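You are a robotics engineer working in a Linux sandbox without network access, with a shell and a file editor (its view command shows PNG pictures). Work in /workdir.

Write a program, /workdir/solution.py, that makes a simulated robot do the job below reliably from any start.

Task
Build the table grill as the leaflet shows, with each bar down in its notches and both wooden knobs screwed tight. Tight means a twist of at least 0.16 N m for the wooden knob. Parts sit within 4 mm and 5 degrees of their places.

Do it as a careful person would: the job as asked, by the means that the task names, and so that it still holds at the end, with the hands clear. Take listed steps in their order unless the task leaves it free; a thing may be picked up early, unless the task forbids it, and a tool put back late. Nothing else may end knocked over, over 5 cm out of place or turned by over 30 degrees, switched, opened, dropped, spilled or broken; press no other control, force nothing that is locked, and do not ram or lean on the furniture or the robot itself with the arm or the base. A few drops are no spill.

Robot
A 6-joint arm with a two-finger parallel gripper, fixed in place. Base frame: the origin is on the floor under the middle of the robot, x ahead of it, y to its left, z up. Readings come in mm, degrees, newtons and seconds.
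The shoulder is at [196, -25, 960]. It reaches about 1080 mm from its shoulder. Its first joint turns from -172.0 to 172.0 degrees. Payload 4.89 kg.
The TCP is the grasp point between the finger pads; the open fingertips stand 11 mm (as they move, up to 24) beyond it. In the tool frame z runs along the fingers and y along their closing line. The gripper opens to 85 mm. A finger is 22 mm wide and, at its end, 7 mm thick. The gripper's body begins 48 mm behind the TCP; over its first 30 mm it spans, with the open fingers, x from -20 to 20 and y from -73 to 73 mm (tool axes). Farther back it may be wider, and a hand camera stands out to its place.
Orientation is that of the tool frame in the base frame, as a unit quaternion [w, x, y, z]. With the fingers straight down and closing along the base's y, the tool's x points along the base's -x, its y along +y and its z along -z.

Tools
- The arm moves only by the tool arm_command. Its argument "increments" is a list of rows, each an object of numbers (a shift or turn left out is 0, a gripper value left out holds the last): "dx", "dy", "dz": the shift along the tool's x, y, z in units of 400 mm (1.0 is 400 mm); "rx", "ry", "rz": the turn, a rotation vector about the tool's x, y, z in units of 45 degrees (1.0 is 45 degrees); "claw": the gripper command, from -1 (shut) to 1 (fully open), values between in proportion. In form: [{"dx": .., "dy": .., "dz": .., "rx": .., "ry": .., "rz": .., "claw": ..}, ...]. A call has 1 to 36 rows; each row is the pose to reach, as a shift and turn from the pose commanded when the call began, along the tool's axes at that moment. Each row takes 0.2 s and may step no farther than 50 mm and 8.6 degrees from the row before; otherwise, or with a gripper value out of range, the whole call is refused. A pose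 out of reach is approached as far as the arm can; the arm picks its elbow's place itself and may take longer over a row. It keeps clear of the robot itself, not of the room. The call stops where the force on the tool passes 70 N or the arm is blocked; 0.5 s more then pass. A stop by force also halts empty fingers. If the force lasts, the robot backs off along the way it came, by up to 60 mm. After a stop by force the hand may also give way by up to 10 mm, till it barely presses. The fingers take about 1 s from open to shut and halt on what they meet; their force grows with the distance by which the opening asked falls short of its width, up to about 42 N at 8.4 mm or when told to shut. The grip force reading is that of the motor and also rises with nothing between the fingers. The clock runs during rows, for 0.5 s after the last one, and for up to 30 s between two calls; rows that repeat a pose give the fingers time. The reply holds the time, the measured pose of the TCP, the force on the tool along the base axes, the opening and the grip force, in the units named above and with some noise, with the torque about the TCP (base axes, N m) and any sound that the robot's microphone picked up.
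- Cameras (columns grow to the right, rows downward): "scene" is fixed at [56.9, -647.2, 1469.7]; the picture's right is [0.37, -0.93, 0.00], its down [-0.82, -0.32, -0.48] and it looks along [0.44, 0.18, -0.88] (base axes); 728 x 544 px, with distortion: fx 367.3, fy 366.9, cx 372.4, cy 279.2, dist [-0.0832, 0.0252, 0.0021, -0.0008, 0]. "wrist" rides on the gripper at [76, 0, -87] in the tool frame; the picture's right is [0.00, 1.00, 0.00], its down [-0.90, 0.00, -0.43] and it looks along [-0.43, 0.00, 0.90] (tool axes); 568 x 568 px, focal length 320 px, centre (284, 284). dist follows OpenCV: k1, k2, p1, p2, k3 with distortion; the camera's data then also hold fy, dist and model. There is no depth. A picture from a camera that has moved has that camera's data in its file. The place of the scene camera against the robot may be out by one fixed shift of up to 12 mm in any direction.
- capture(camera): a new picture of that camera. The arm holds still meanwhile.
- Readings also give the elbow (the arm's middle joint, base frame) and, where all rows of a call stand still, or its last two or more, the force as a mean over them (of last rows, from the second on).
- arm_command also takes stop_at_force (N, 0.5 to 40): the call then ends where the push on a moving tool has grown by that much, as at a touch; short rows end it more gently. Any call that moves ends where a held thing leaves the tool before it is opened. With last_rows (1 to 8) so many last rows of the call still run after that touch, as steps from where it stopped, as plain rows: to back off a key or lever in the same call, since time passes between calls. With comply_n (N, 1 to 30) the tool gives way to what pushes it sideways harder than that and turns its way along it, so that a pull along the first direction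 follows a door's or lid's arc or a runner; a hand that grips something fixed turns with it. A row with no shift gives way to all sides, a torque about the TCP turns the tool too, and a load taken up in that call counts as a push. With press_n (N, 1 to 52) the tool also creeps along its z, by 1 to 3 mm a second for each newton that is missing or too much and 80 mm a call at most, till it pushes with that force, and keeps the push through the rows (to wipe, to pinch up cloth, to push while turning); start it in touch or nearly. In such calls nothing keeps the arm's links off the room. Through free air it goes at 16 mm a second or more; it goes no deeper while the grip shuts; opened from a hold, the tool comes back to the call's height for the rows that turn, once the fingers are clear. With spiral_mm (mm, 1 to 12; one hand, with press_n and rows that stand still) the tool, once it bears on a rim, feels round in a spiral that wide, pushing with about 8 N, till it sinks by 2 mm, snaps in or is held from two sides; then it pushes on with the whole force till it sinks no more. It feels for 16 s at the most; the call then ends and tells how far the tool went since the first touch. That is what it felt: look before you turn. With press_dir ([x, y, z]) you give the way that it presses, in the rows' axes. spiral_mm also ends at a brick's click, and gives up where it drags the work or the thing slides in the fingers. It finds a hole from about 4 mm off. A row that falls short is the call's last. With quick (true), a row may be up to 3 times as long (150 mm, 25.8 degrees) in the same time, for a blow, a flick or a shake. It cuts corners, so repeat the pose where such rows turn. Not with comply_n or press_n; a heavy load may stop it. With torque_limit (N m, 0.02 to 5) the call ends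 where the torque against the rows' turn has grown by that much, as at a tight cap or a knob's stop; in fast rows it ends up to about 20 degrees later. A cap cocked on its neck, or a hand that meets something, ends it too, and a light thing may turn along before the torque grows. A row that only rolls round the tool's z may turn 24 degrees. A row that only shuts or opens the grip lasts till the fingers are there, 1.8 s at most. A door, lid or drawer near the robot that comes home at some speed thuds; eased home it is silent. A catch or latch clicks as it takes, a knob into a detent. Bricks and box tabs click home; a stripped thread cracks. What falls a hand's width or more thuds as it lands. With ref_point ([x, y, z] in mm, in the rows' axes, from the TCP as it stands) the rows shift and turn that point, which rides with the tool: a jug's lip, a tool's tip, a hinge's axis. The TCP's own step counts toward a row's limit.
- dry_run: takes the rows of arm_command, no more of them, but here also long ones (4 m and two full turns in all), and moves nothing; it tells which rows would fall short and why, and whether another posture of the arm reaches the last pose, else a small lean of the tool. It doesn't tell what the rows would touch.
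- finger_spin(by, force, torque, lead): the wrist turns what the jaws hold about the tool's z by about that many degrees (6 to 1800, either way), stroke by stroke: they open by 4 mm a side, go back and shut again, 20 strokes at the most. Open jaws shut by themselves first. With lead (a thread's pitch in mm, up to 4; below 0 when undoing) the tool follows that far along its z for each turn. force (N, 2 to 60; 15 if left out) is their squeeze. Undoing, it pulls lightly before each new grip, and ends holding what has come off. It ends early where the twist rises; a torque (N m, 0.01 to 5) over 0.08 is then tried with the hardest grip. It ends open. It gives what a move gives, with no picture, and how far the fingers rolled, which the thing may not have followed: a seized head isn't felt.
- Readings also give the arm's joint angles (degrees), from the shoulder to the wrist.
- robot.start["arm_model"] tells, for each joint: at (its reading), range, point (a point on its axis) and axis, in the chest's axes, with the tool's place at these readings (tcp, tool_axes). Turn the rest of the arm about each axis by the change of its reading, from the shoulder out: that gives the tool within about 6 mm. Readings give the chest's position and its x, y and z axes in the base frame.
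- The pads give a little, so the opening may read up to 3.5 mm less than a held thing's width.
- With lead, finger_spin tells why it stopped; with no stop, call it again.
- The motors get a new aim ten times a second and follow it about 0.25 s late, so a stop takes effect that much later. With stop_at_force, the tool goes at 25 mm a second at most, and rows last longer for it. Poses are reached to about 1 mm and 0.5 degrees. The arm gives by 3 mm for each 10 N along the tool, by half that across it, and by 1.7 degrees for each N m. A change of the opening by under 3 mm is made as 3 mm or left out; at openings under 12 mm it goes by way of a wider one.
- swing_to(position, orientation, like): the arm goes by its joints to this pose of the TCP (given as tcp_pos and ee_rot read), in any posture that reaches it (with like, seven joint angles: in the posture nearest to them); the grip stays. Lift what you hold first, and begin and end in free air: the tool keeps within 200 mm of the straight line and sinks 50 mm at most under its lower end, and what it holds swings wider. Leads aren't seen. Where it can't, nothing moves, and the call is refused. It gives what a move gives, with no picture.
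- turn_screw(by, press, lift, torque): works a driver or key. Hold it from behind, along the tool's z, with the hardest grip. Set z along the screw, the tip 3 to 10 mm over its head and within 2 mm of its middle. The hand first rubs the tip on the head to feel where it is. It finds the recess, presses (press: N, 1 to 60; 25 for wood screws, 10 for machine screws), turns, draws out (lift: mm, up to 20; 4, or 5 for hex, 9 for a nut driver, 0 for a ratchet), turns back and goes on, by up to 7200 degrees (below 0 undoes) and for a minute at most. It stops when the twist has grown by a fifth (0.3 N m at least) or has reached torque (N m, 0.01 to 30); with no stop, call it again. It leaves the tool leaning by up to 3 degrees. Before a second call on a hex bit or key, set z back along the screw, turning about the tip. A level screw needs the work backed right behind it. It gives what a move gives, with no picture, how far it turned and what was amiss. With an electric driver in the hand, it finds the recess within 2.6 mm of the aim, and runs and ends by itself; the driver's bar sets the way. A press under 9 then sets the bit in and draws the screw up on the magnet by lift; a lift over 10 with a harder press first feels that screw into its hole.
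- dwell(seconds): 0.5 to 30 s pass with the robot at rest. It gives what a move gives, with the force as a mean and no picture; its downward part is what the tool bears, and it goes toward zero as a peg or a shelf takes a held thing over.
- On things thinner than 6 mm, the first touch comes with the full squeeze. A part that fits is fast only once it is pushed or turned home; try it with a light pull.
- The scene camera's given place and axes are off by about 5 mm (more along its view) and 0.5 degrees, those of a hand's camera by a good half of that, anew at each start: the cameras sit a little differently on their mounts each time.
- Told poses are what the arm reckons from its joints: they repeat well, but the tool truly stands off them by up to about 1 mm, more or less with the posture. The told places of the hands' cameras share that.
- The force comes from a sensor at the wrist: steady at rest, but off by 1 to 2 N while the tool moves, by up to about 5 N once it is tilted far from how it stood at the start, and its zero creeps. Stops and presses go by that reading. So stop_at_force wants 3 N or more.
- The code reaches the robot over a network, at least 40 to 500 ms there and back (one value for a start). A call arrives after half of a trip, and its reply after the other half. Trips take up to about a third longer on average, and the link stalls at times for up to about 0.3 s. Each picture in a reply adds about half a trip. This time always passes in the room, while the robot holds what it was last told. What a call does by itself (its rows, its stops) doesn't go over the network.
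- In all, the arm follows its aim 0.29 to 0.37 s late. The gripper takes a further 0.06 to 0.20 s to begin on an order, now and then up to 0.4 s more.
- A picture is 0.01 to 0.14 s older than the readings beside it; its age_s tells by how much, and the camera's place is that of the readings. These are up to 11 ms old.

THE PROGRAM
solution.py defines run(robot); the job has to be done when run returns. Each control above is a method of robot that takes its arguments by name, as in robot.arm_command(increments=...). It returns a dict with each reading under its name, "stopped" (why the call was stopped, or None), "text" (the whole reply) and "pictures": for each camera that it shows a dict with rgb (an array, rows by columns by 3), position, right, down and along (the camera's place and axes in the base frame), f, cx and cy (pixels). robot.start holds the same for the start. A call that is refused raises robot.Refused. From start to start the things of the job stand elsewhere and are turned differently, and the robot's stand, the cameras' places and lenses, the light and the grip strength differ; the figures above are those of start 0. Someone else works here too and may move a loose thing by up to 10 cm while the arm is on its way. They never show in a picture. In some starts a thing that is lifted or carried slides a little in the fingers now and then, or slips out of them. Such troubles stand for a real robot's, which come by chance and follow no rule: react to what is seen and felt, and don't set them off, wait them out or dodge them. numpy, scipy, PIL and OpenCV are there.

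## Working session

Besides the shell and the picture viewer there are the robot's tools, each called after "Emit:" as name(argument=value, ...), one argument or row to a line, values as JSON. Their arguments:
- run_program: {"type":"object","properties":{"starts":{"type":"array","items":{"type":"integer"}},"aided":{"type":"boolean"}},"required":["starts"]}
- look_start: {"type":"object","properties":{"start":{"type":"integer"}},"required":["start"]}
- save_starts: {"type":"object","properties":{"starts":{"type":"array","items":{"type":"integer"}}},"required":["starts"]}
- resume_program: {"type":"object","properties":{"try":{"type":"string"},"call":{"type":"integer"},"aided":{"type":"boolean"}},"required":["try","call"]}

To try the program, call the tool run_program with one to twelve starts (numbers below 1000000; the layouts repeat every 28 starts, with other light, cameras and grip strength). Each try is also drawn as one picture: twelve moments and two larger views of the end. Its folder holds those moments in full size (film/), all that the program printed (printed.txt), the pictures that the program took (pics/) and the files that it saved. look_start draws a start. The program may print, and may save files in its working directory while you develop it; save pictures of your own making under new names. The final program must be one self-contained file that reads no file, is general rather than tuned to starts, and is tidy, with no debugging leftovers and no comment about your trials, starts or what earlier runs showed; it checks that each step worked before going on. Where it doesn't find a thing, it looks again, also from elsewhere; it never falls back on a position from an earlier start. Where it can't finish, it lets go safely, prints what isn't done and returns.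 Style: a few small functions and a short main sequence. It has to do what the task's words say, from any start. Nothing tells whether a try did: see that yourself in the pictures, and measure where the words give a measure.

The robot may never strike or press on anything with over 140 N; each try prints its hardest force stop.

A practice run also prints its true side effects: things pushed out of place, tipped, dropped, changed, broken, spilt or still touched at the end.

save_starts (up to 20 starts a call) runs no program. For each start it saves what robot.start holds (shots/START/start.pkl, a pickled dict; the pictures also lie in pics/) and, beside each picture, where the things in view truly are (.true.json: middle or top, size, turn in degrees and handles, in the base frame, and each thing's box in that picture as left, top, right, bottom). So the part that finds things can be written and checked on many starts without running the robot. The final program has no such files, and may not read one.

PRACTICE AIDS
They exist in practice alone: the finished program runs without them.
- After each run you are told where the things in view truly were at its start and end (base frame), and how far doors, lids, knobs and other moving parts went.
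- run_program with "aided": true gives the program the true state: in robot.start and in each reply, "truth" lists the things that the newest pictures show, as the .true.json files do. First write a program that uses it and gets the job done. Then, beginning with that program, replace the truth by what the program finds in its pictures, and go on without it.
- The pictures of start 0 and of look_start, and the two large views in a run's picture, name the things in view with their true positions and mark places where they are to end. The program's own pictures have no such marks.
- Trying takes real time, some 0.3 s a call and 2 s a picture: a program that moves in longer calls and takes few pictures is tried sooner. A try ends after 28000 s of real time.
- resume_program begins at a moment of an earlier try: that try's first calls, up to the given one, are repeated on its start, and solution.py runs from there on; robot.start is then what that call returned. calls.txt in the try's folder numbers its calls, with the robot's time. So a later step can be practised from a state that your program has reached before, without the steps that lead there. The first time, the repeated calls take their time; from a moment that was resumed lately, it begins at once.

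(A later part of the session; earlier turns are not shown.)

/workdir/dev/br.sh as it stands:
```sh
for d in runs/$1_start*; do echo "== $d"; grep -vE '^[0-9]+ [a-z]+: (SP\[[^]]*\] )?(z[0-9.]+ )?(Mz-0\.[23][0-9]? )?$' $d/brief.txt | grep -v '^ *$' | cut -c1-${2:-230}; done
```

```bash
cd /workdir && sed -n 1,620p solution.py
```

```text
"""Builds the table grill: knobs, ash pan, coal grate, drip cup, gutter, combs and bars.

Poses are 4x4 matrices in the base frame (mm). Parts are found by matching their models to the
wrist camera's pictures, and every step is checked the same way before the next one begins.
"""
from copy import copy
from functools import lru_cache
from itertools import islice, product

import cv2
import numpy as np
from numpy.linalg import inv, norm
from scipy.spatial import ConvexHull
from scipy.spatial.distance import cdist
from scipy.spatial.transform import Rotation


# ---------------------------------------------------------------- poses

def frame(xyz=(0, 0, 0), yaw=0, pitch=0, roll=0):
    T = np.eye(4)
    T[:3, :3] = Rotation.from_euler("ZYX", [yaw, pitch, roll], degrees=True).as_matrix()
    T[:3, 3] = xyz
    return T


def screw(v):
    """The pose of a shift (mm) and a rotation vector (degrees), given as six numbers."""
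    T = np.eye(4)
    T[:3, :3] = Rotation.from_rotvec(v[3:], degrees=True).as_matrix()
    T[:3, 3] = v[:3]
    return T


def unscrew(T):
    return np.r_[T[:3, 3], Rotation.from_matrix(T[:3, :3]).as_rotvec(degrees=True)]


def apply(T, points):
    return np.asarray(points, float) @ T[:3, :3].T + T[:3, 3]


def raised(T, height):
    return frame((0, 0, height)) @ T


def tool(xyz, yaw=0, tilt=0):
    """A hand pointing down, leaning about its closing line (below 0: the camera side is up)."""
    return frame(xyz, yaw, 180 - tilt)


def line(A, B, mm=45, degrees=8):
    """Evenly spaced poses from A (left out) to B."""
    v = unscrew(inv(A) @ B)
    n = int(max(norm(v[:3]) / mm, norm(v[3:]) / degrees)) + 1
    return [A @ screw(v * i / n) for i in range(1, n + 1)]


# ---------------------------------------------------------------- models

RANDOM = np.random.default_rng(0)


def block(xs, ys, zs):
    return np.array(list(product(xs, ys, zs)), float)


def plate(outline, ys):
    return np.array([(x, y, z) for x, z in outline for y in ys], float)


def rod(x, y, profile, sides=24):
    angles = np.arange(sides) * 2 * np.pi / sides
    return np.array([(x + r * np.cos(a), y + r * np.sin(a), z) for r, z in profile for a in angles])


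def pot(y, inner, outer, foot, top):
    return [rod(0, y, [(outer, foot), (outer, top)]), rod(0, y, [(inner, top - 1), (inner, top + 0.3)])]


def mirrored(axis, *solids):
    return [*solids, *(solid * np.where(np.arange(3) == axis, -1, 1) for solid in solids)]


def across(solid):
    return solid[:, [1, 0, 2]]


def tray(length, width, wall, foot, top, flare=0):
    def side(out, half):
        return np.array([(out - d - t, s * (half - d), z) for d, z in ((flare, foot), (0, top))
                         for t in (0, wall) for s in (-1, 1)])
    floor = block((flare - length, length - flare), (flare - width, width - flare), (foot, foot + wall))
    return [floor, *mirrored(0, side(length, width)), *mirrored(1, across(side(width, length)))]


class Shape:
    """A union of convex solids, with points along its edges, their directions and their two face normals."""

    def __init__(self, solids, spacing=3):
        self.solids = solids
        hulls = [ConvexHull(solid) for solid in solids]
        self.planes = [np.unique(hull.equations.round(5), axis=0) for hull in hulls]
        rows = []
        for hull in hulls:
            for i, j in ((i, j) for i, beside in enumerate(hull.neighbors) for j in beside if j > i):
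                normals = hull.equations[[i, j], :3]
                if normals[0] @ normals[1] < 0.9999:
                    a, b = hull.points[np.intersect1d(hull.simplices[i], hull.simplices[j])]
                    n = int(max(norm(b - a) / spacing, norm(b - a) > 1.4))
                    rows += [[a + (b - a) * (k + 0.5) / n, (b - a) / norm(b - a), *normals] for k in range(n)]
        rows = np.array(rows)
        for one, other in ((2, 3), (3, 2)):
            inward = rows[:, one] * (rows[:, one] * rows[:, other]).sum(1)[:, None] - rows[:, other]
            rows = rows[self.distance(rows[:, 0] + 0.2 * (rows[:, one] + inward / norm(inward, axis=1)[:, None])) > 0]
        self.points, self.along, self.normals = rows[:, 0], rows[:, 1], rows[:, 2:]
        self.rarity = ((self.along @ self.along.T) ** 8).mean(1) ** -0.5
        self.middle = (self.points.min(0) + self.points.max(0)) / 2
        faces = np.vstack([hull.points[hull.simplices] for hull in hulls])
        areas = norm(np.cross(faces[:, 1] - faces[:, 0], faces[:, 2] - faces[:, 0]), axis=1) / 2
        faces = np.repeat(faces, (areas / 150).astype(int), axis=0)
        self.skin = np.r_[self.points, (RANDOM.dirichlet([1, 1, 1], len(faces))[..., None] * faces).sum(1)]

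    def distance(self, points):
        """How far at least each point lies outside the shape."""
        return np.min([(points @ p[:, :3].T + p[:, 3]).max(1) for p in self.planes], 0)

    def hides(self, points, eye, margin=-0.15):
        hidden = np.zeros(len(points), bool)
        for p in self.planes:
            a, b = points @ p[:, :3].T + p[:, 3] - margin, p[:, :3] @ eye + p[:, 3] - margin
            cut = a / (a - b + 1e-9)
            hidden |= np.where(a > 0, np.where(b < 0, cut, 9), 0).max(1) < np.where((b > 0) & (a <= 0), cut, 1).min(1)
        return hidden

    def outline(self, eye):
        """The indices of the points on contours and creases that show from eye."""
        facing = np.einsum("ij,ikj->ik", eye - self.points, self.normals) > 0
        sharp = (self.normals[:, 0] * self.normals[:, 1]).sum(1) < 0.75
        shown = np.flatnonzero((facing[:, 0] != facing[:, 1]) | (facing[:, 0] & sharp))
        return shown[~self.hides(self.points[shown], eye)]


def firebox_solids():
    def wall(outline):
        return across(plate(outline, (115, 118)))
    end = [wall([(-70, 29), (-53, 29), (-53, 82), (-54.5, 86), (-70, 86)]),
           wall([(70, 29), (53, 29), (53, 82), (54.5, 86), (70, 86)]),
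           wall([(-47, 29), (47, 29), (47, 82), (45.5, 86), (-45.5, 86), (-47, 82)]),
           block((115, 118), (-54, -46), (29, 69)), block((115, 118), (46, 54), (29, 74.4)),
           block((102, 117), (-67, 67), (45, 53)),
           block((117, 172), (-14, 14), (63, 66)), rod(157.8, 0, [(4, 65), (4, 82)], 16),
           block((100, 117), (-111, -69), (65, 68)), block((114.4, 117), (-111, -82), (65, 78)),
           block((100, 117), (-112.3, -109.4), (65, 78)), block((100, 117), (-84, -81.5), (65, 78)),
           *mirrored(1, rod(100, 54, [(6.5, 0), (6.5, 30)], 12))]
    return [block((-118, 118), (-70, 70), (29, 32)), *mirrored(1, block((-118, 118), (67, 70), (29, 86))),
            *mirrored(0, *end), *pot(-97.2, 18.8, 21.8, 25, 37)]


def grate_solids():
    bars = [block((-113, 113), (y - 2.75, y + 2.75), (0, 3.8)) for y in np.arange(-4, 5) * 15.53]
    rails = [block(xs, (-64.9, 64.9), (0, 3.8)) for xs in ((-113, -106), (-4, 4), (106, 113))]
    return [*bars, *rails, block((-7.2, 7.2), (-19.5, 19.5), (1, 21.5))]


def comb_solids(ys):
    keel = plate([(-110, 0), (110, 0), (115, 10), (115, 12), (-115, 12), (-115, 10)], ys)
    end = plate([(107.7, 10), (126, 10), (126, 37), (114, 51), (109.5, 51), (107.7, 47)], ys)
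    flanks = plate([(-19, 11), (19, 11), (19, 36), (6.3, 47), (-6.3, 47), (-19, 36)], ys)
    top = plate([(-6.3, 47), (6.3, 47), (4.8, 51), (-4.8, 51)], ys)
    return [keel, *mirrored(0, end, flanks[flanks[:, 0] < 9] + (114, 0, 0)),
            *(solid + (x, 0, 0) for solid in (flanks, top) for x in range(-76, 77, 38))]


def bar_solids():
    return mirrored(0, plate([(0, 6), (12.2, 16.6), (10.2, 17.4), (0, 8.8)], (-95, 95)),
                    block((10.2, 12.2), (-95, 95), (16.6, 23)))


def fingertip(width):
    return np.interp(width, [0, 20, 40, 60, 85], [23.8, 24.1, 22.4, 18.7, 10.7])


@lru_cache(None)
def hand(width):
    """The hand at this opening: fingers, palm, wrist and, last, the camera."""
    tip, gap, knuckle = fingertip(width), width / 2, 66 + width / 12
    pad = plate([(gap, tip), (gap + 7, tip), (gap + 8, tip - 38), (gap, tip - 38)], (-11, 11))
    back = plate([(gap + 7, tip - 6), (gap + 13.5, tip - 6), (gap + 14.7, tip - 31), (gap + 7, tip - 31)], (-7.5, 7.5))
    joint = block((gap + 7, gap + 21), (-14, 14), (tip - 31, tip - 42))
    link = plate([(gap, tip - 38), (gap + 30, tip - 42), (knuckle, -66), (knuckle, -95), (6, -85), (6, -70)], (-18, 18))
    palm = plate([(-8, -48), (8, -48), (20, -55), (20, -80), (-20, -80), (-20, -55)], (-30, 30))
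    return Shape([*mirrored(1, across(pad), across(back), across(joint), across(link)),
                  palm, rod(0, 0, [(38, -66), (44, -200)], 12),
                  block((-62, -30), (-15, 15), (-90, -125)), block((62, 105), (-18, 18), (-78, -125))], 6)


SHAPES = {
    "firebox": Shape(firebox_solids()),
    "knob": Shape([rod(0, 0, [(11, 0), (11, 18)]), rod(0, 0, [(11.2, 17.3), (16, 23.2), (16, 39.5), (12, 45)]),
                   rod(0, 0, [(4.6, -0.3), (4.6, 1)], 12)], 2),
    "ash pan": Shape([*tray(100, 64.5, 1.5, 0, 12, 2), block((-6, 6), (-23, 23), (1, 19))]),
    "coal grate": Shape(grate_solids(), 4),
    "drip cup": Shape(pot(0, 15.3, 18, 0, 31)),
    "gutter": Shape([*tray(113.5, 11, 2, 0, 19), rod(0, 0, [(4, -0.3), (4, 2.3)], 16)]),
    "comb": Shape(comb_solids((-2, 2))),
    "bar": Shape(bar_solids()),
    "leaflet": Shape([plate([(0, 0), (134, 265), (137, 265), (3, 0)], (-210, 210))], 6),
    "rack": Shape([*mirrored(1, *comb_solids((60, 68))), *mirrored(0, block((89, 101), (-61, 61), (0, 12)))]),
    "stand": Shape([block((-75, 75), (-33, 33), (0, 6)),
                    *mirrored(1, *(block((-75, 75), ys, (5, 17)) for ys in ((9, 16.3), (21.7, 29))))]),
}


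def rolled(name, T, angle, yaw=0):
    """A part's pose T, turned about the middle of the part: about its upright axis, then about its long one."""
    middle = frame(SHAPES[name].middle)
    return T @ middle @ (frame(yaw=yaw, pitch=angle) if name == "bar" else frame(yaw=yaw, roll=angle)) @ inv(middle)


def laid(name, angle):
    """The pose of a part that lies on the plane z = 0, rolled by that angle."""
    T = rolled(name, frame(-SHAPES[name].middle), angle)
    return raised(T, -apply(T, np.vstack(SHAPES[name].solids))[:, 2].min())


def heading(name, T):
    """The compass direction of a part's long axis."""
    x, y, _ = T[:3, int(name == "bar")]
    return np.degrees(np.arctan2(y, x))

# ---------------------------------------------------------------- arm

SHOULDER = np.array([60, 0, 960])
UPPER_ARM, FOREARM, SIDE, WRIST, TOOL = 425, 392, 134, 100, 242
FOREARM_ROOM, WRIST_ROOM = 78, 55
FLIP = frame(pitch=180)


def bearing(T):
    return np.degrees(np.arctan2(T[1, 3], T[0, 3] - SHOULDER[0]))


def radius(T):
    return norm((T[:3, 3] - SHOULDER)[:2])


def outward(T, distance):
    """T, shifted away from the robot."""
    return frame(apply(frame(yaw=bearing(T)), (distance, 0, 0))) @ T


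def links(q):
    """The frames of the forearm's start and end, of the wrist and of the TCP at joint angles q."""
    elbow = frame(SHOULDER, q[0], q[1]) @ frame((0, 0, UPPER_ARM), pitch=q[2])
    end = elbow @ frame((0, 0, FOREARM), pitch=-q[3])
    wrist = end @ frame((WRIST, SIDE, 0), roll=90 - q[4])
    return elbow, end, wrist, wrist @ frame((0, 0, -TOOL), -q[5]) @ FLIP


def joints(T, slack=0):
    """The joint angles that reach T with the elbow up, or None if they pass their safe ranges by over slack."""
    x, y, z = T[:3, 3] - TOOL * T[:3, 2] - SHOULDER
    out = np.sqrt(max(x * x + y * y - SIDE ** 2, 1))
    turn = np.degrees(np.arctan2(y, x) - np.arctan2(SIDE, out))
    pitch, roll, spin = Rotation.from_matrix((frame(yaw=-turn) @ T @ FLIP)[:3, :3]).as_euler("YXZ", degrees=True)
    out, z = out - WRIST * np.cos(np.radians(pitch)), z + WRIST * np.sin(np.radians(pitch))
    bend = np.arccos(np.clip((out ** 2 + z ** 2 - UPPER_ARM ** 2 - FOREARM ** 2) / (2 * UPPER_ARM * FOREARM), -1, 1))
    lift = np.arctan2(out, z) - np.arctan2(FOREARM * np.sin(bend), UPPER_ARM + FOREARM * np.cos(bend))
    lift, bend = np.degrees([lift, bend])
    if min(bend - 13, 145 - bend, pitch + 90, 45 - pitch, 66 - roll, 62.5 + roll, 170 - abs(spin)) > -slack:
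        return np.array([turn, lift, bend, lift + bend - pitch, 90 - roll, -spin])


def drawn_in(T):
    """T, moved towards the robot until the arm is no longer stretched."""
    while joints(T, 180)[2] < 13 and radius(T) > 400:
        T = outward(T, -5)
    return T


def swing(A, B):
    """Poses from A to B by way of the joints, which keeps them inside their ranges."""
    start, goal = joints(A, 180), joints(B, 180)
    n = 1
    while True:
        poses = [links(q)[-1] for q in np.linspace(start, goal, n + 1)]
        if all(len(line(P, Q)) == 1 for P, Q in zip(poses, poses[1:])):
            return poses[1:]
        n += 1 + n // 8


class Arm:
    """Keeps track of the commanded pose, from which the robot counts each call's rows.
    Its poses are shifted to agree with the camera's told place, from which all parts are measured."""

    def __init__(self, robot):
        self.robot, self.width, self.offset = robot, 85, np.eye(4)
        self.note(robot.start, 1)

    def note(self, reply, trust):
        w, x, y, z = reply["ee_rot"]
        told = screw([*reply["tcp_pos"], *Rotation.from_quat([x, y, z, w]).as_rotvec(degrees=True)])
        self.reply, self.pose = reply, self.offset @ told
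        self.aim = self.pose if trust == 1 else self.aim @ screw(trust * unscrew(inv(self.aim) @ self.pose))

    def agree(self, T):
        """Takes the hand to stand at the place of T."""
        shift = frame((T - self.pose)[:3, 3])
        self.offset, self.pose, self.aim = shift @ self.offset, shift @ self.pose, shift @ self.aim

    def follow(self, poses, width=None, **limits):
        """Moves through the poses; False if the move was cut short."""
        self.width = self.width if width is None else width
        poses = [*poses, poses[-1]]
        while poses:
            steps = [unscrew(inv(self.aim) @ T) for T in poses[:36]]
            steps = steps[:next((i for i, step in enumerate(steps) if norm(step[3:]) > 170), 36)]
            rows = [dict(zip(("dx", "dy", "dz", "rx", "ry", "rz"), (step / np.repeat([400, 45], 3)).tolist()),
                         claw=self.width / 42.5 - 1) for step in steps]
            reply = self.robot.arm_command(increments=rows, **limits)
            self.aim, poses = poses[len(rows) - 1], poses[len(rows):]
            if reply["stopped"] or "out of reach" in reply["text"]:
                self.note(reply, 1)
                return False
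            self.note(reply, 0 if limits or poses else 0.4)
        return True

    def move(self, T, width=None):
        return self.follow(line(self.aim, T), width)

    def feel(self, *poses, force=5):
        """Moves slowly through the poses, the last stretch more slowly still, or until the hand meets something."""
        poses = [self.aim, *poses]
        steps = [4] * (len(poses) - 2) + [1.5]
        way = [T for A, B, mm in zip(poses, poses[1:], steps) for T in line(A, B, mm, 1)]
        return self.follow(way, stop_at_force=force)

    def press(self, poses, force, **limits):
        """Moves through the poses while it pushes down with that force."""
        self.follow(poses, press_n=force, press_dir=(-self.aim[2, :3]).tolist(), **limits)
        self.note(self.reply, 1)

    def grip(self, width):
        self.follow([self.aim], width)
        return self.reply["opening"]

# ---------------------------------------------------------------- vision

CELL = 3
TINTS = {"firebox": (0.6, -0.17), "knob": (0.2, 0.25)}
GREY = (-0.17, -0.23)
LEVELS = {"firebox": 70, "knob": 25, "ash pan": 10, "coal grate": 3, "drip cup": 22,
          "gutter": 14, "comb": 30, "bar": 19}


def camera_pose(picture):
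    T = np.eye(4)
    T[:3] = np.transpose([picture[key] for key in ("right", "down", "along", "position")])
    return screw(unscrew(T))


class View:
    """A wrist picture: where it was taken from, its log colours and its edges, the hand blanked out."""

    def __init__(self, picture, camera, mount, width):
        self.told = camera_pose(picture)
        self.tcp, self.pose, self.f = self.told @ inv(camera), self.told @ mount, picture["f"]
        self.centre = np.array([picture["cx"], picture["cy"]]) - 0.5
        self.rgb = picture["rgb"].astype(np.float32)
        self.logs = cv2.GaussianBlur(np.log(self.rgb + 25), (0, 0), 0.6)
        free = np.pad(np.ones(np.subtract(self.rgb.shape[:2], 2), np.uint8), 1)
        for solid in hand(round(width)).solids[:9]:
            cv2.fillConvexPoly(free, self.silhouette(self.tcp, solid), 0)
        self.free = self.unknown = cv2.erode(free, np.ones((9, 9))).astype(np.float32)
        gy, gx = np.gradient(self.logs, axis=(0, 1))
        tensor = np.dstack([(gx * gx - gy * gy).sum(2), (2 * gx * gy).sum(2)])
        self.edges = tensor * (self.free / ((gx * gx + gy * gy).sum(2) + 0.04 ** 2))[..., None]

    def pixels(self, points):
        seen = apply(inv(self.pose), points)
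        return seen[..., :2] / np.maximum(seen[..., 2:], 5) * self.f + self.centre

    def silhouette(self, T, solid):
        return cv2.convexHull(self.pixels(apply(T, solid)).astype(np.int32))

    def outline(self, shape, T, others):
        """The shape's edge points that this view shows, each with a second point along its edge:
        the farther off, the rarer and so the more telling that direction is."""
        eye = self.pose[:3, 3]
        shown = shape.outline(apply(inv(T), eye))
        pairs = np.stack([shape.points[shown], (shape.points + shape.along * shape.rarity[:, None])[shown]])
        pairs = pairs[:, sample(self.free, self.pixels(apply(T, pairs[:1])))[0] > 0.99]
        for other, pose in others:
            pairs = pairs[:, ~other.hides(apply(inv(pose) @ T, pairs[0]), apply(inv(pose), eye))]
        return pairs

    def past(self, shape, T):
        """This view with the shape blanked out, so that what it hides counts neither for nor against."""
        view = copy(self)
        view.free = view.unknown = self.free.copy()
        for solid in shape.solids:
            cv2.fillConvexPoly(view.free, self.silhouette(T, solid), 0)
        return view

    def without(self, known):
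        """This view less the edges of the known things, whose faces count for little."""
        view = copy(self)
        view.edges, view.unknown = self.edges.copy(), self.free.copy()
        for shape, T in known:
            shown = self.outline(shape, T, [other for other in known if other[1] is not T])[0]
            for pixel in self.pixels(apply(T, shown)).round().astype(int).tolist():
                cv2.circle(view.edges, pixel, 2, (0, 0), -1)
            for solid in shape.solids:
                cv2.fillConvexPoly(view.unknown, self.silhouette(T, solid), 0.35)
        view.unknown *= self.free
        return view


def sample(image, pixels, kind=cv2.INTER_LINEAR):
    if not pixels.size:
        return np.zeros(pixels.shape[:-1] + image.shape[2:])
    pixels = pixels.astype(np.float32)
    return cv2.remap(image, pixels[..., 0], pixels[..., 1], kind)


def support(poses, outlines, blur):
    """For each pose, how well the outlines lie on picture edges of their direction: 1 at best."""
    total, weight = np.zeros(len(poses)), 1e-9
    for view, pairs in outlines:
        pairs = pairs[:, ::len(poses) * pairs.shape[1] // 150000 + 1]
        u = view.pixels(pairs[:, None] @ poses[:, :3, :3].transpose(0, 2, 1) + poses[:, None, :3, 3])
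        width = blur * view.f / norm(poses[0, :3, 3] - view.pose[:3, 3])
        edges = sample(cv2.GaussianBlur(view.edges, (0, 0), width + 0.4), u[0])
        turn = 2 * np.arctan2(u[1, ..., 1] - u[0, ..., 1], u[1, ..., 0] - u[0, ..., 0])
        length = norm(u[1, 0] - u[0, 0], axis=1)
        total -= (edges[..., 0] * np.cos(turn) + edges[..., 1] * np.sin(turn)) @ length
        weight += length.sum()
    return total / weight


def evidence(T, outlines):
    """How much picture edge the outlines at T account for. Edges that nearly coincide in a picture share the credit."""
    total = 0
    for view, (points, ahead) in outlines:
        u = view.pixels(apply(T, points))
        steps = (ahead - points) / np.exp(-cdist(u, u, "sqeuclidean") / 8).sum(1)[:, None] ** 0.7
        share = support(T[None], [(view, np.stack([points, points + steps]))], 0)[0]
        total += (share - 0.35) * norm(steps, axis=1).sum()
    return total


def pulls(view, points, width):
    """The nearest picture edge across each outline point: its offset, its weight and the way it pulls."""
    u = view.pixels(points)
    along = (u[1] - u[0]) / (norm(u[1] - u[0], axis=1)[:, None] + 1e-9)
    normal = along[:, ::-1] * (-1, 1)
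    steps = np.arange(-2 * width - 2, 2 * width + 2.1, 0.5)
    probe = u[0][:, None] + steps[:, None] * normal[:, None]
    profile = sum(sample(view.logs, probe + k * along[:, None], cv2.INTER_CUBIC) for k in (-1.5, 0, 1.5)) / 3
    slope = norm(profile[:, 2:] - profile[:, :-2], axis=2)
    a, b, c = slope[:, :-2], slope[:, 1:-1], slope[:, 2:]
    offset = steps[2:-2] + 0.25 * (a - c) / np.minimum(a - 2 * b + c, -1e-6)
    weight = np.where((b >= a) & (b > c), b ** 2 / (b ** 2 + 0.07 ** 2) * np.exp(-0.5 * (offset / width) ** 2), 0)
    best = np.arange(len(weight)), weight.argmax(1)
    seen = apply(inv(view.pose), points[0])
    way = np.c_[normal, -(normal * seen[:, :2]).sum(1) / seen[:, 2]] * view.f / seen[:, 2:]
    return offset[best], weight[best], way @ view.pose[:3, :3].T


def levers(points, way, axes):
    """How the pulls change as the points shift along and turn about the given axes."""
    way = way @ axes[:3, :3]
    return np.c_[way, np.radians(np.cross(apply(inv(axes), points), way))]


def snap(T, outlines, leeway, axes, widths=(2, 1.5, 1, 1, 0.8, 0.8)):
    """T, moved within the leeway (along and about axes) until the outlines lie on the edges."""
    v, prior = np.zeros(6), 8 / (np.square(leeway) + 1e-9)
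    for width in widths:
        A, b, moved = np.diag(prior), -prior * v, axes @ screw(v)
        for view, pairs in outlines:
            points = apply(moved @ inv(axes) @ T, pairs)
            offset, weight, way = pulls(view, points, width)
            J = levers(points[0], way, moved)
            A, b = A + J.T @ (J * weight[:, None]), b + J.T @ (weight * offset)
        v = unscrew(screw(v) @ screw(1.4 * np.linalg.solve(A, b)))
    return axes @ screw(v) @ inv(axes) @ T


def outlines_of(shape, T, views, others=()):
    found = [(view, view.outline(shape, T, others)) for view in views]
    return [(view, pairs) for view, pairs in found if pairs.shape[1] > 10]


def fit(shape, T, views, leeway, axes=None, others=()):
    """The pose that the views support best, and that support. In case of doubt it is the one next to T."""
    axes = frame(apply(T, shape.middle)) if axes is None else axes
    outlines, leeway = outlines_of(shape, T, views, others), np.array(leeway, float)
    if not outlines:
        return T, 0
    tries, count = np.zeros((1, 6)), 1500
    for share in (1, 0.3, 0.1):
        tries = np.r_[tries, tries[np.arange(count) % len(tries)] + RANDOM.uniform(-share, share, (count, 6)) * leeway]
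        poses = np.tile(np.eye(4), (len(tries), 1, 1))
        poses[:, :3, :3], poses[:, :3, 3] = Rotation.from_rotvec(tries[:, 3:], degrees=True).as_matrix(), tries[:, :3]
        poses = axes @ poses @ inv(axes) @ T
        order = np.argsort(-support(poses, outlines, share * leeway[:3].max() / 10))
        tries, count = tries[order[:12]], 400
    results = []
    for pose in (T, poses[order[0]]):
        outlines = outlines_of(shape, pose, views, others)
        pose = snap(pose, outlines, leeway, axes)
        results.append((pose, support(pose[None], outlines, 0)[0]))
    near, far = results
    return far if far[1] > near[1] + 0.025 else near


def calibrate(shape, T, views):
    """Fits the shape's pose and the camera's true seat on the hand together: the support, the pose and the seat."""
    mount = np.eye(4)
    for width in (6, 5, 4, 3, 3, 2, 2, 1.5, 1.5, 1, 1, 1, 0.8, 0.8):
        A, b = np.diag([1, 1, 1, 1e9, 1e9, 1, 1, 1, 1, 50, 50, 50.0]), np.zeros(12)
        for view in views:
            view.pose = view.told @ mount
        outlines = outlines_of(shape, T, views)
        for view, pairs in outlines:
            points = apply(T, pairs)
            offset, weight, way = pulls(view, points, width)
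            J = np.c_[levers(points[0], way, T), -levers(points[0], way, view.pose)]
            A, b = A + J.T @ (J * weight[:, None]), b + J.T @ (weight * offset)
        step = 1.4 * np.linalg.solve(A, b)
        T, mount = T @ screw(step[:6]), mount @ screw(step[6:])
    return support(T[None], outlines, 0)[0], T, mount


def jaws_seen(view, mount):
    """Where the wide open jaws stand against the view's TCP, by the edges of their pads."""
    view.pose = view.told @ mount
    corners = np.array([(-9.8, 42.3, -18), (-9.8, 42.3, 8.9), (9.4, 42.3, 8.9),
                        (9.4, 50.6, 8.9), (9.4, 50.6, -25.9), (9.4, 42.3, -25.9)])
    edges = [(np.linspace(a, b, 14)[2:-2], (b - a) / norm(b - a))
             for pad in mirrored(1, corners) for a, b in zip(pad, pad[1:])]
    pairs = np.hstack([[points, points + along] for points, along in edges])
    jaws = snap(view.tcp, [(view, pairs)], (2, 2, 2, 0, 0, 0), view.tcp, (4, 3, 3, 2, 2, 1.5, 1, 1, 0.8))
    return unscrew(inv(view.tcp) @ jaws)


def plan_view(views, images, grid):
    """The mean of one image for each view at a grid of points."""
    total, count = 0, 1e-3
    for view, image in zip(views, images):
        u = view.pixels(grid)
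        total, count = total + sample(image * view.unknown, u), count + sample(view.free, u)
    return total / count


def likeness(name, views):
    """For each view, how much each pixel has the named thing's colour rather than the table's."""
    logs = [np.log(cv2.GaussianBlur(view.rgb, (0, 0), 0.8) + 6) for view in views]
    colours = [np.dstack([-np.diff(log), log.mean(2)]) for log in logs]
    lit = np.vstack([colour[view.free > 0][::50] for view, colour in zip(views, colours)])
    table = np.median(lit[(lit[:, 0] > 0.08) & (lit[:, 1] > lit[:, 0])], axis=0)
    result = []
    for colour in (colour - table for colour in colours):
        tint = np.float32(TINTS.get(name, GREY))
        share = colour[..., :2] @ tint / (tint @ tint)
        aside = norm(colour[..., :2] - share[..., None] * tint, axis=2) / norm(tint)
        like = np.clip(2 * share - 0.4 - 2 * np.maximum(aside - 0.35 * share, 0), 0, 1)
        dark = np.clip(0.8 * like - 2 * colour[..., 2] - 0.8, 0, 1)
        result.append(dark if name == "comb" else like)
    return result


def sightings(name, rest, views, centre, reach):
    """Rough poses, best first, at which the thing's footprint has its colour and the rim around it has not."""
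    solids = [apply(rest, solid) for solid in SHAPES[name].solids[:3 if name == "firebox" else None]]
    x, y = np.meshgrid(*(centre[k] + np.arange(-reach, reach, CELL) for k in (0, 1)))
    z = np.full(x.shape, apply(rest, (0, 0, LEVELS[name]))[2])
    plan = plan_view(views, likeness(name, views), np.dstack([x, y, z]))
    band = 8 if name == "firebox" else 3
    half = int(norm(np.vstack(solids)[:, :2], axis=1).max() / CELL) + 2 * band + 4
    yaws, scores = np.arange(0, 360 if name == "knob" else 180, 4 if half > 30 else 20), []
    for yaw in yaws:
        foot = np.zeros((2 * half + 1,) * 2, np.uint8)
        for solid in solids:
            corners = (apply(frame(yaw=yaw), solid)[:, :2] / CELL + half) * 16
            cv2.fillConvexPoly(foot, cv2.convexHull(corners.astype(np.int32)), 1, shift=4)
        foot = cv2.dilate(foot, np.ones((3, 3)), iterations=3 * (name == "comb"))
        rim = cv2.dilate(foot, np.ones((3, 3)), iterations=band) - foot
        scores.append(cv2.filter2D(plan, -1, foot / foot.sum() - rim / rim.sum()))
    best, turn = np.max(scores, 0), np.argmax(scores, 0)
    peaks = zip(*np.nonzero((best == cv2.dilate(best, np.ones((9, 9)))) & (best > 0.1)))
    return [(frame((x[at], y[at], 0), yaws[turn[at]]) @ rest, best[at])
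            for at in sorted(peaks, key=lambda at: -best[at])]

# ---------------------------------------------------------------- grasps

ROUND, FLAT, LONG = ("knob", "drip cup"), ("ash pan", "coal grate"), ("gutter", "comb", "bar")
LIFT = 38
SHALLOW = 100
SCOOP = 30
NOTCHES = (-95, -57, -19, 19, 57, 95)
LEANS = (0, 10, -10, 20, -20, -30, 30, -38, 38, -42, 42, -45, -48, -52, -56)
SLOPE = np.degrees(np.arctan2(74.4 - 69, 100))
STEPS = [
    *(("knob", frame((x, 0, 66))) for x in (-157.8, 157.8)),
    ("ash pan", frame((0, 0, 32))),
    ("coal grate", frame((0, 0, 53))),
    ("drip cup", frame((0, -97.2, 28))),
    ("gutter", frame((0, -97, 68))),
    ("comb", frame((0, -50, 59))),
    ("comb", frame((0, 50, 64.4))),
    *(("bar", frame((x, 0, 92), roll=SLOPE)) for x in NOTCHES),
]


class Grasp:
    """A hand pose in a part's frame (or in base), given by the fingertips. The jaws open by play beyond width,
    and where there is little room on one side, the open hand may keep to the other side by shift."""
```

```bash
cd /workdir && cat dev/lint.py; cat dev/br2.sh; cat dev/chk.py
```

```text
import ast,collections,sys
t=ast.parse(open('/workdir/solution.py').read())
loads=collections.Counter([n.id for n in ast.walk(t) if isinstance(n,ast.Name) and isinstance(n.ctx,ast.Load)]+[n.attr for n in ast.walk(t) if isinstance(n,ast.Attribute) and isinstance(n.ctx,ast.Load)])
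for n in ast.walk(t):
    if isinstance(n,(ast.FunctionDef,ast.ClassDef)) and not loads[n.name] and n.name not in('run','__init__'): print('unused def',n.name)
    if isinstance(n,(ast.Import,ast.ImportFrom)):
        for a in n.names:
            if not loads[a.asname or a.name]: print('unused import',a.name)
    if isinstance(n,ast.Attribute) and isinstance(n.ctx,ast.Store) and not loads[n.attr]: print('unused attr',n.attr)
    if isinstance(n,ast.FunctionDef):
        L={m.id for m in ast.walk(n) if isinstance(m,ast.Name) and isinstance(m.ctx,ast.Load)}
        S={m.id for m in ast.walk(n) if isinstance(m,ast.Name) and isinstance(m.ctx,ast.Store)}|{a.arg for a in n.args.args}
        if S-L-{'_','self'}: print('unused local',n.name,S-L-{'_','self'})
for n in t.body:
    if isinstance(n,ast.Assign):
        for m in ast.walk(n.targets[0]):
            if isinstance(m,ast.Name) and not loads[m.id]: print('unused const',m.id)
sh dev/br.sh $1 400 | grep -v 'bar: z3[0-9.]* HOP *$' | sed -E 's/TUM\[[^]]*\],tilt/t/g; s/\[[0-9]+ heard[^]]*\] //g; s/!![0-9]+ \. //; s/the hand was stopped, or lost its load,//; s/could be found and grasped//; s/SURVEY//' | tr '\n' '|' | sed 's/== runs/\n/g'; echo
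# final errors of the parts against the firebox (aided runs): worst |dx|,|dy|,|dz|,yaw,tilt per kind
import pickle,sys,glob,numpy as np
W={'ash pan':[(0,0,791)],'coal grate':[(0,0,813)],'drip cup':[(0,-97.2,793)],'fat gutter':[(0,-97.3,827)],'notched comb':[(0,-50,834),(0,50,839)],'wooden knob':[(-157.8,0,839),(157.8,0,839)],'grill bar':[(x,0,853) for x in(-95,-57,-19,19,57,95)]}
for d in sorted(glob.glob(f'runs/{sys.argv[1]}_start*')):
    S=pickle.load(open(d+'/states.pkl','rb')); s=S[max(S)]; L=s['truth']; fb=[t for t in L if 'firebox' in t['name']]
    if not fb: print(d,'no firebox'); continue
    B=s['box']; R=B[:2,:2]; o=np.array(fb[0]['centre'][:2])+24.5*R[:,1]; out=[]; yaw=np.degrees(np.arctan2(R[1,0],R[0,0]))
    for n,P in W.items():
        E=[]
        for t in L:
            if t['name']==n:
                p=np.r_[(np.array(t['centre'][:2])-o)@R,t['centre'][2]]; e=min((p-q for q in P),key=np.linalg.norm)
                E.append([np.linalg.norm(e),0 if 'knob' in n or 'cup' in n else abs((t['yaw']-yaw+90)%180-90),t['tilt']])
        m=np.max(E,0) if E else [-1]*3; out.append(f"{n.split()[-1][:3]}{len(E) if len(E)!=len(P) else ''} {m[0]:.1f}/{m[1]:.0f}/{m[2]:.0f}")
    print(d[5:],*out,sep='  ')
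```

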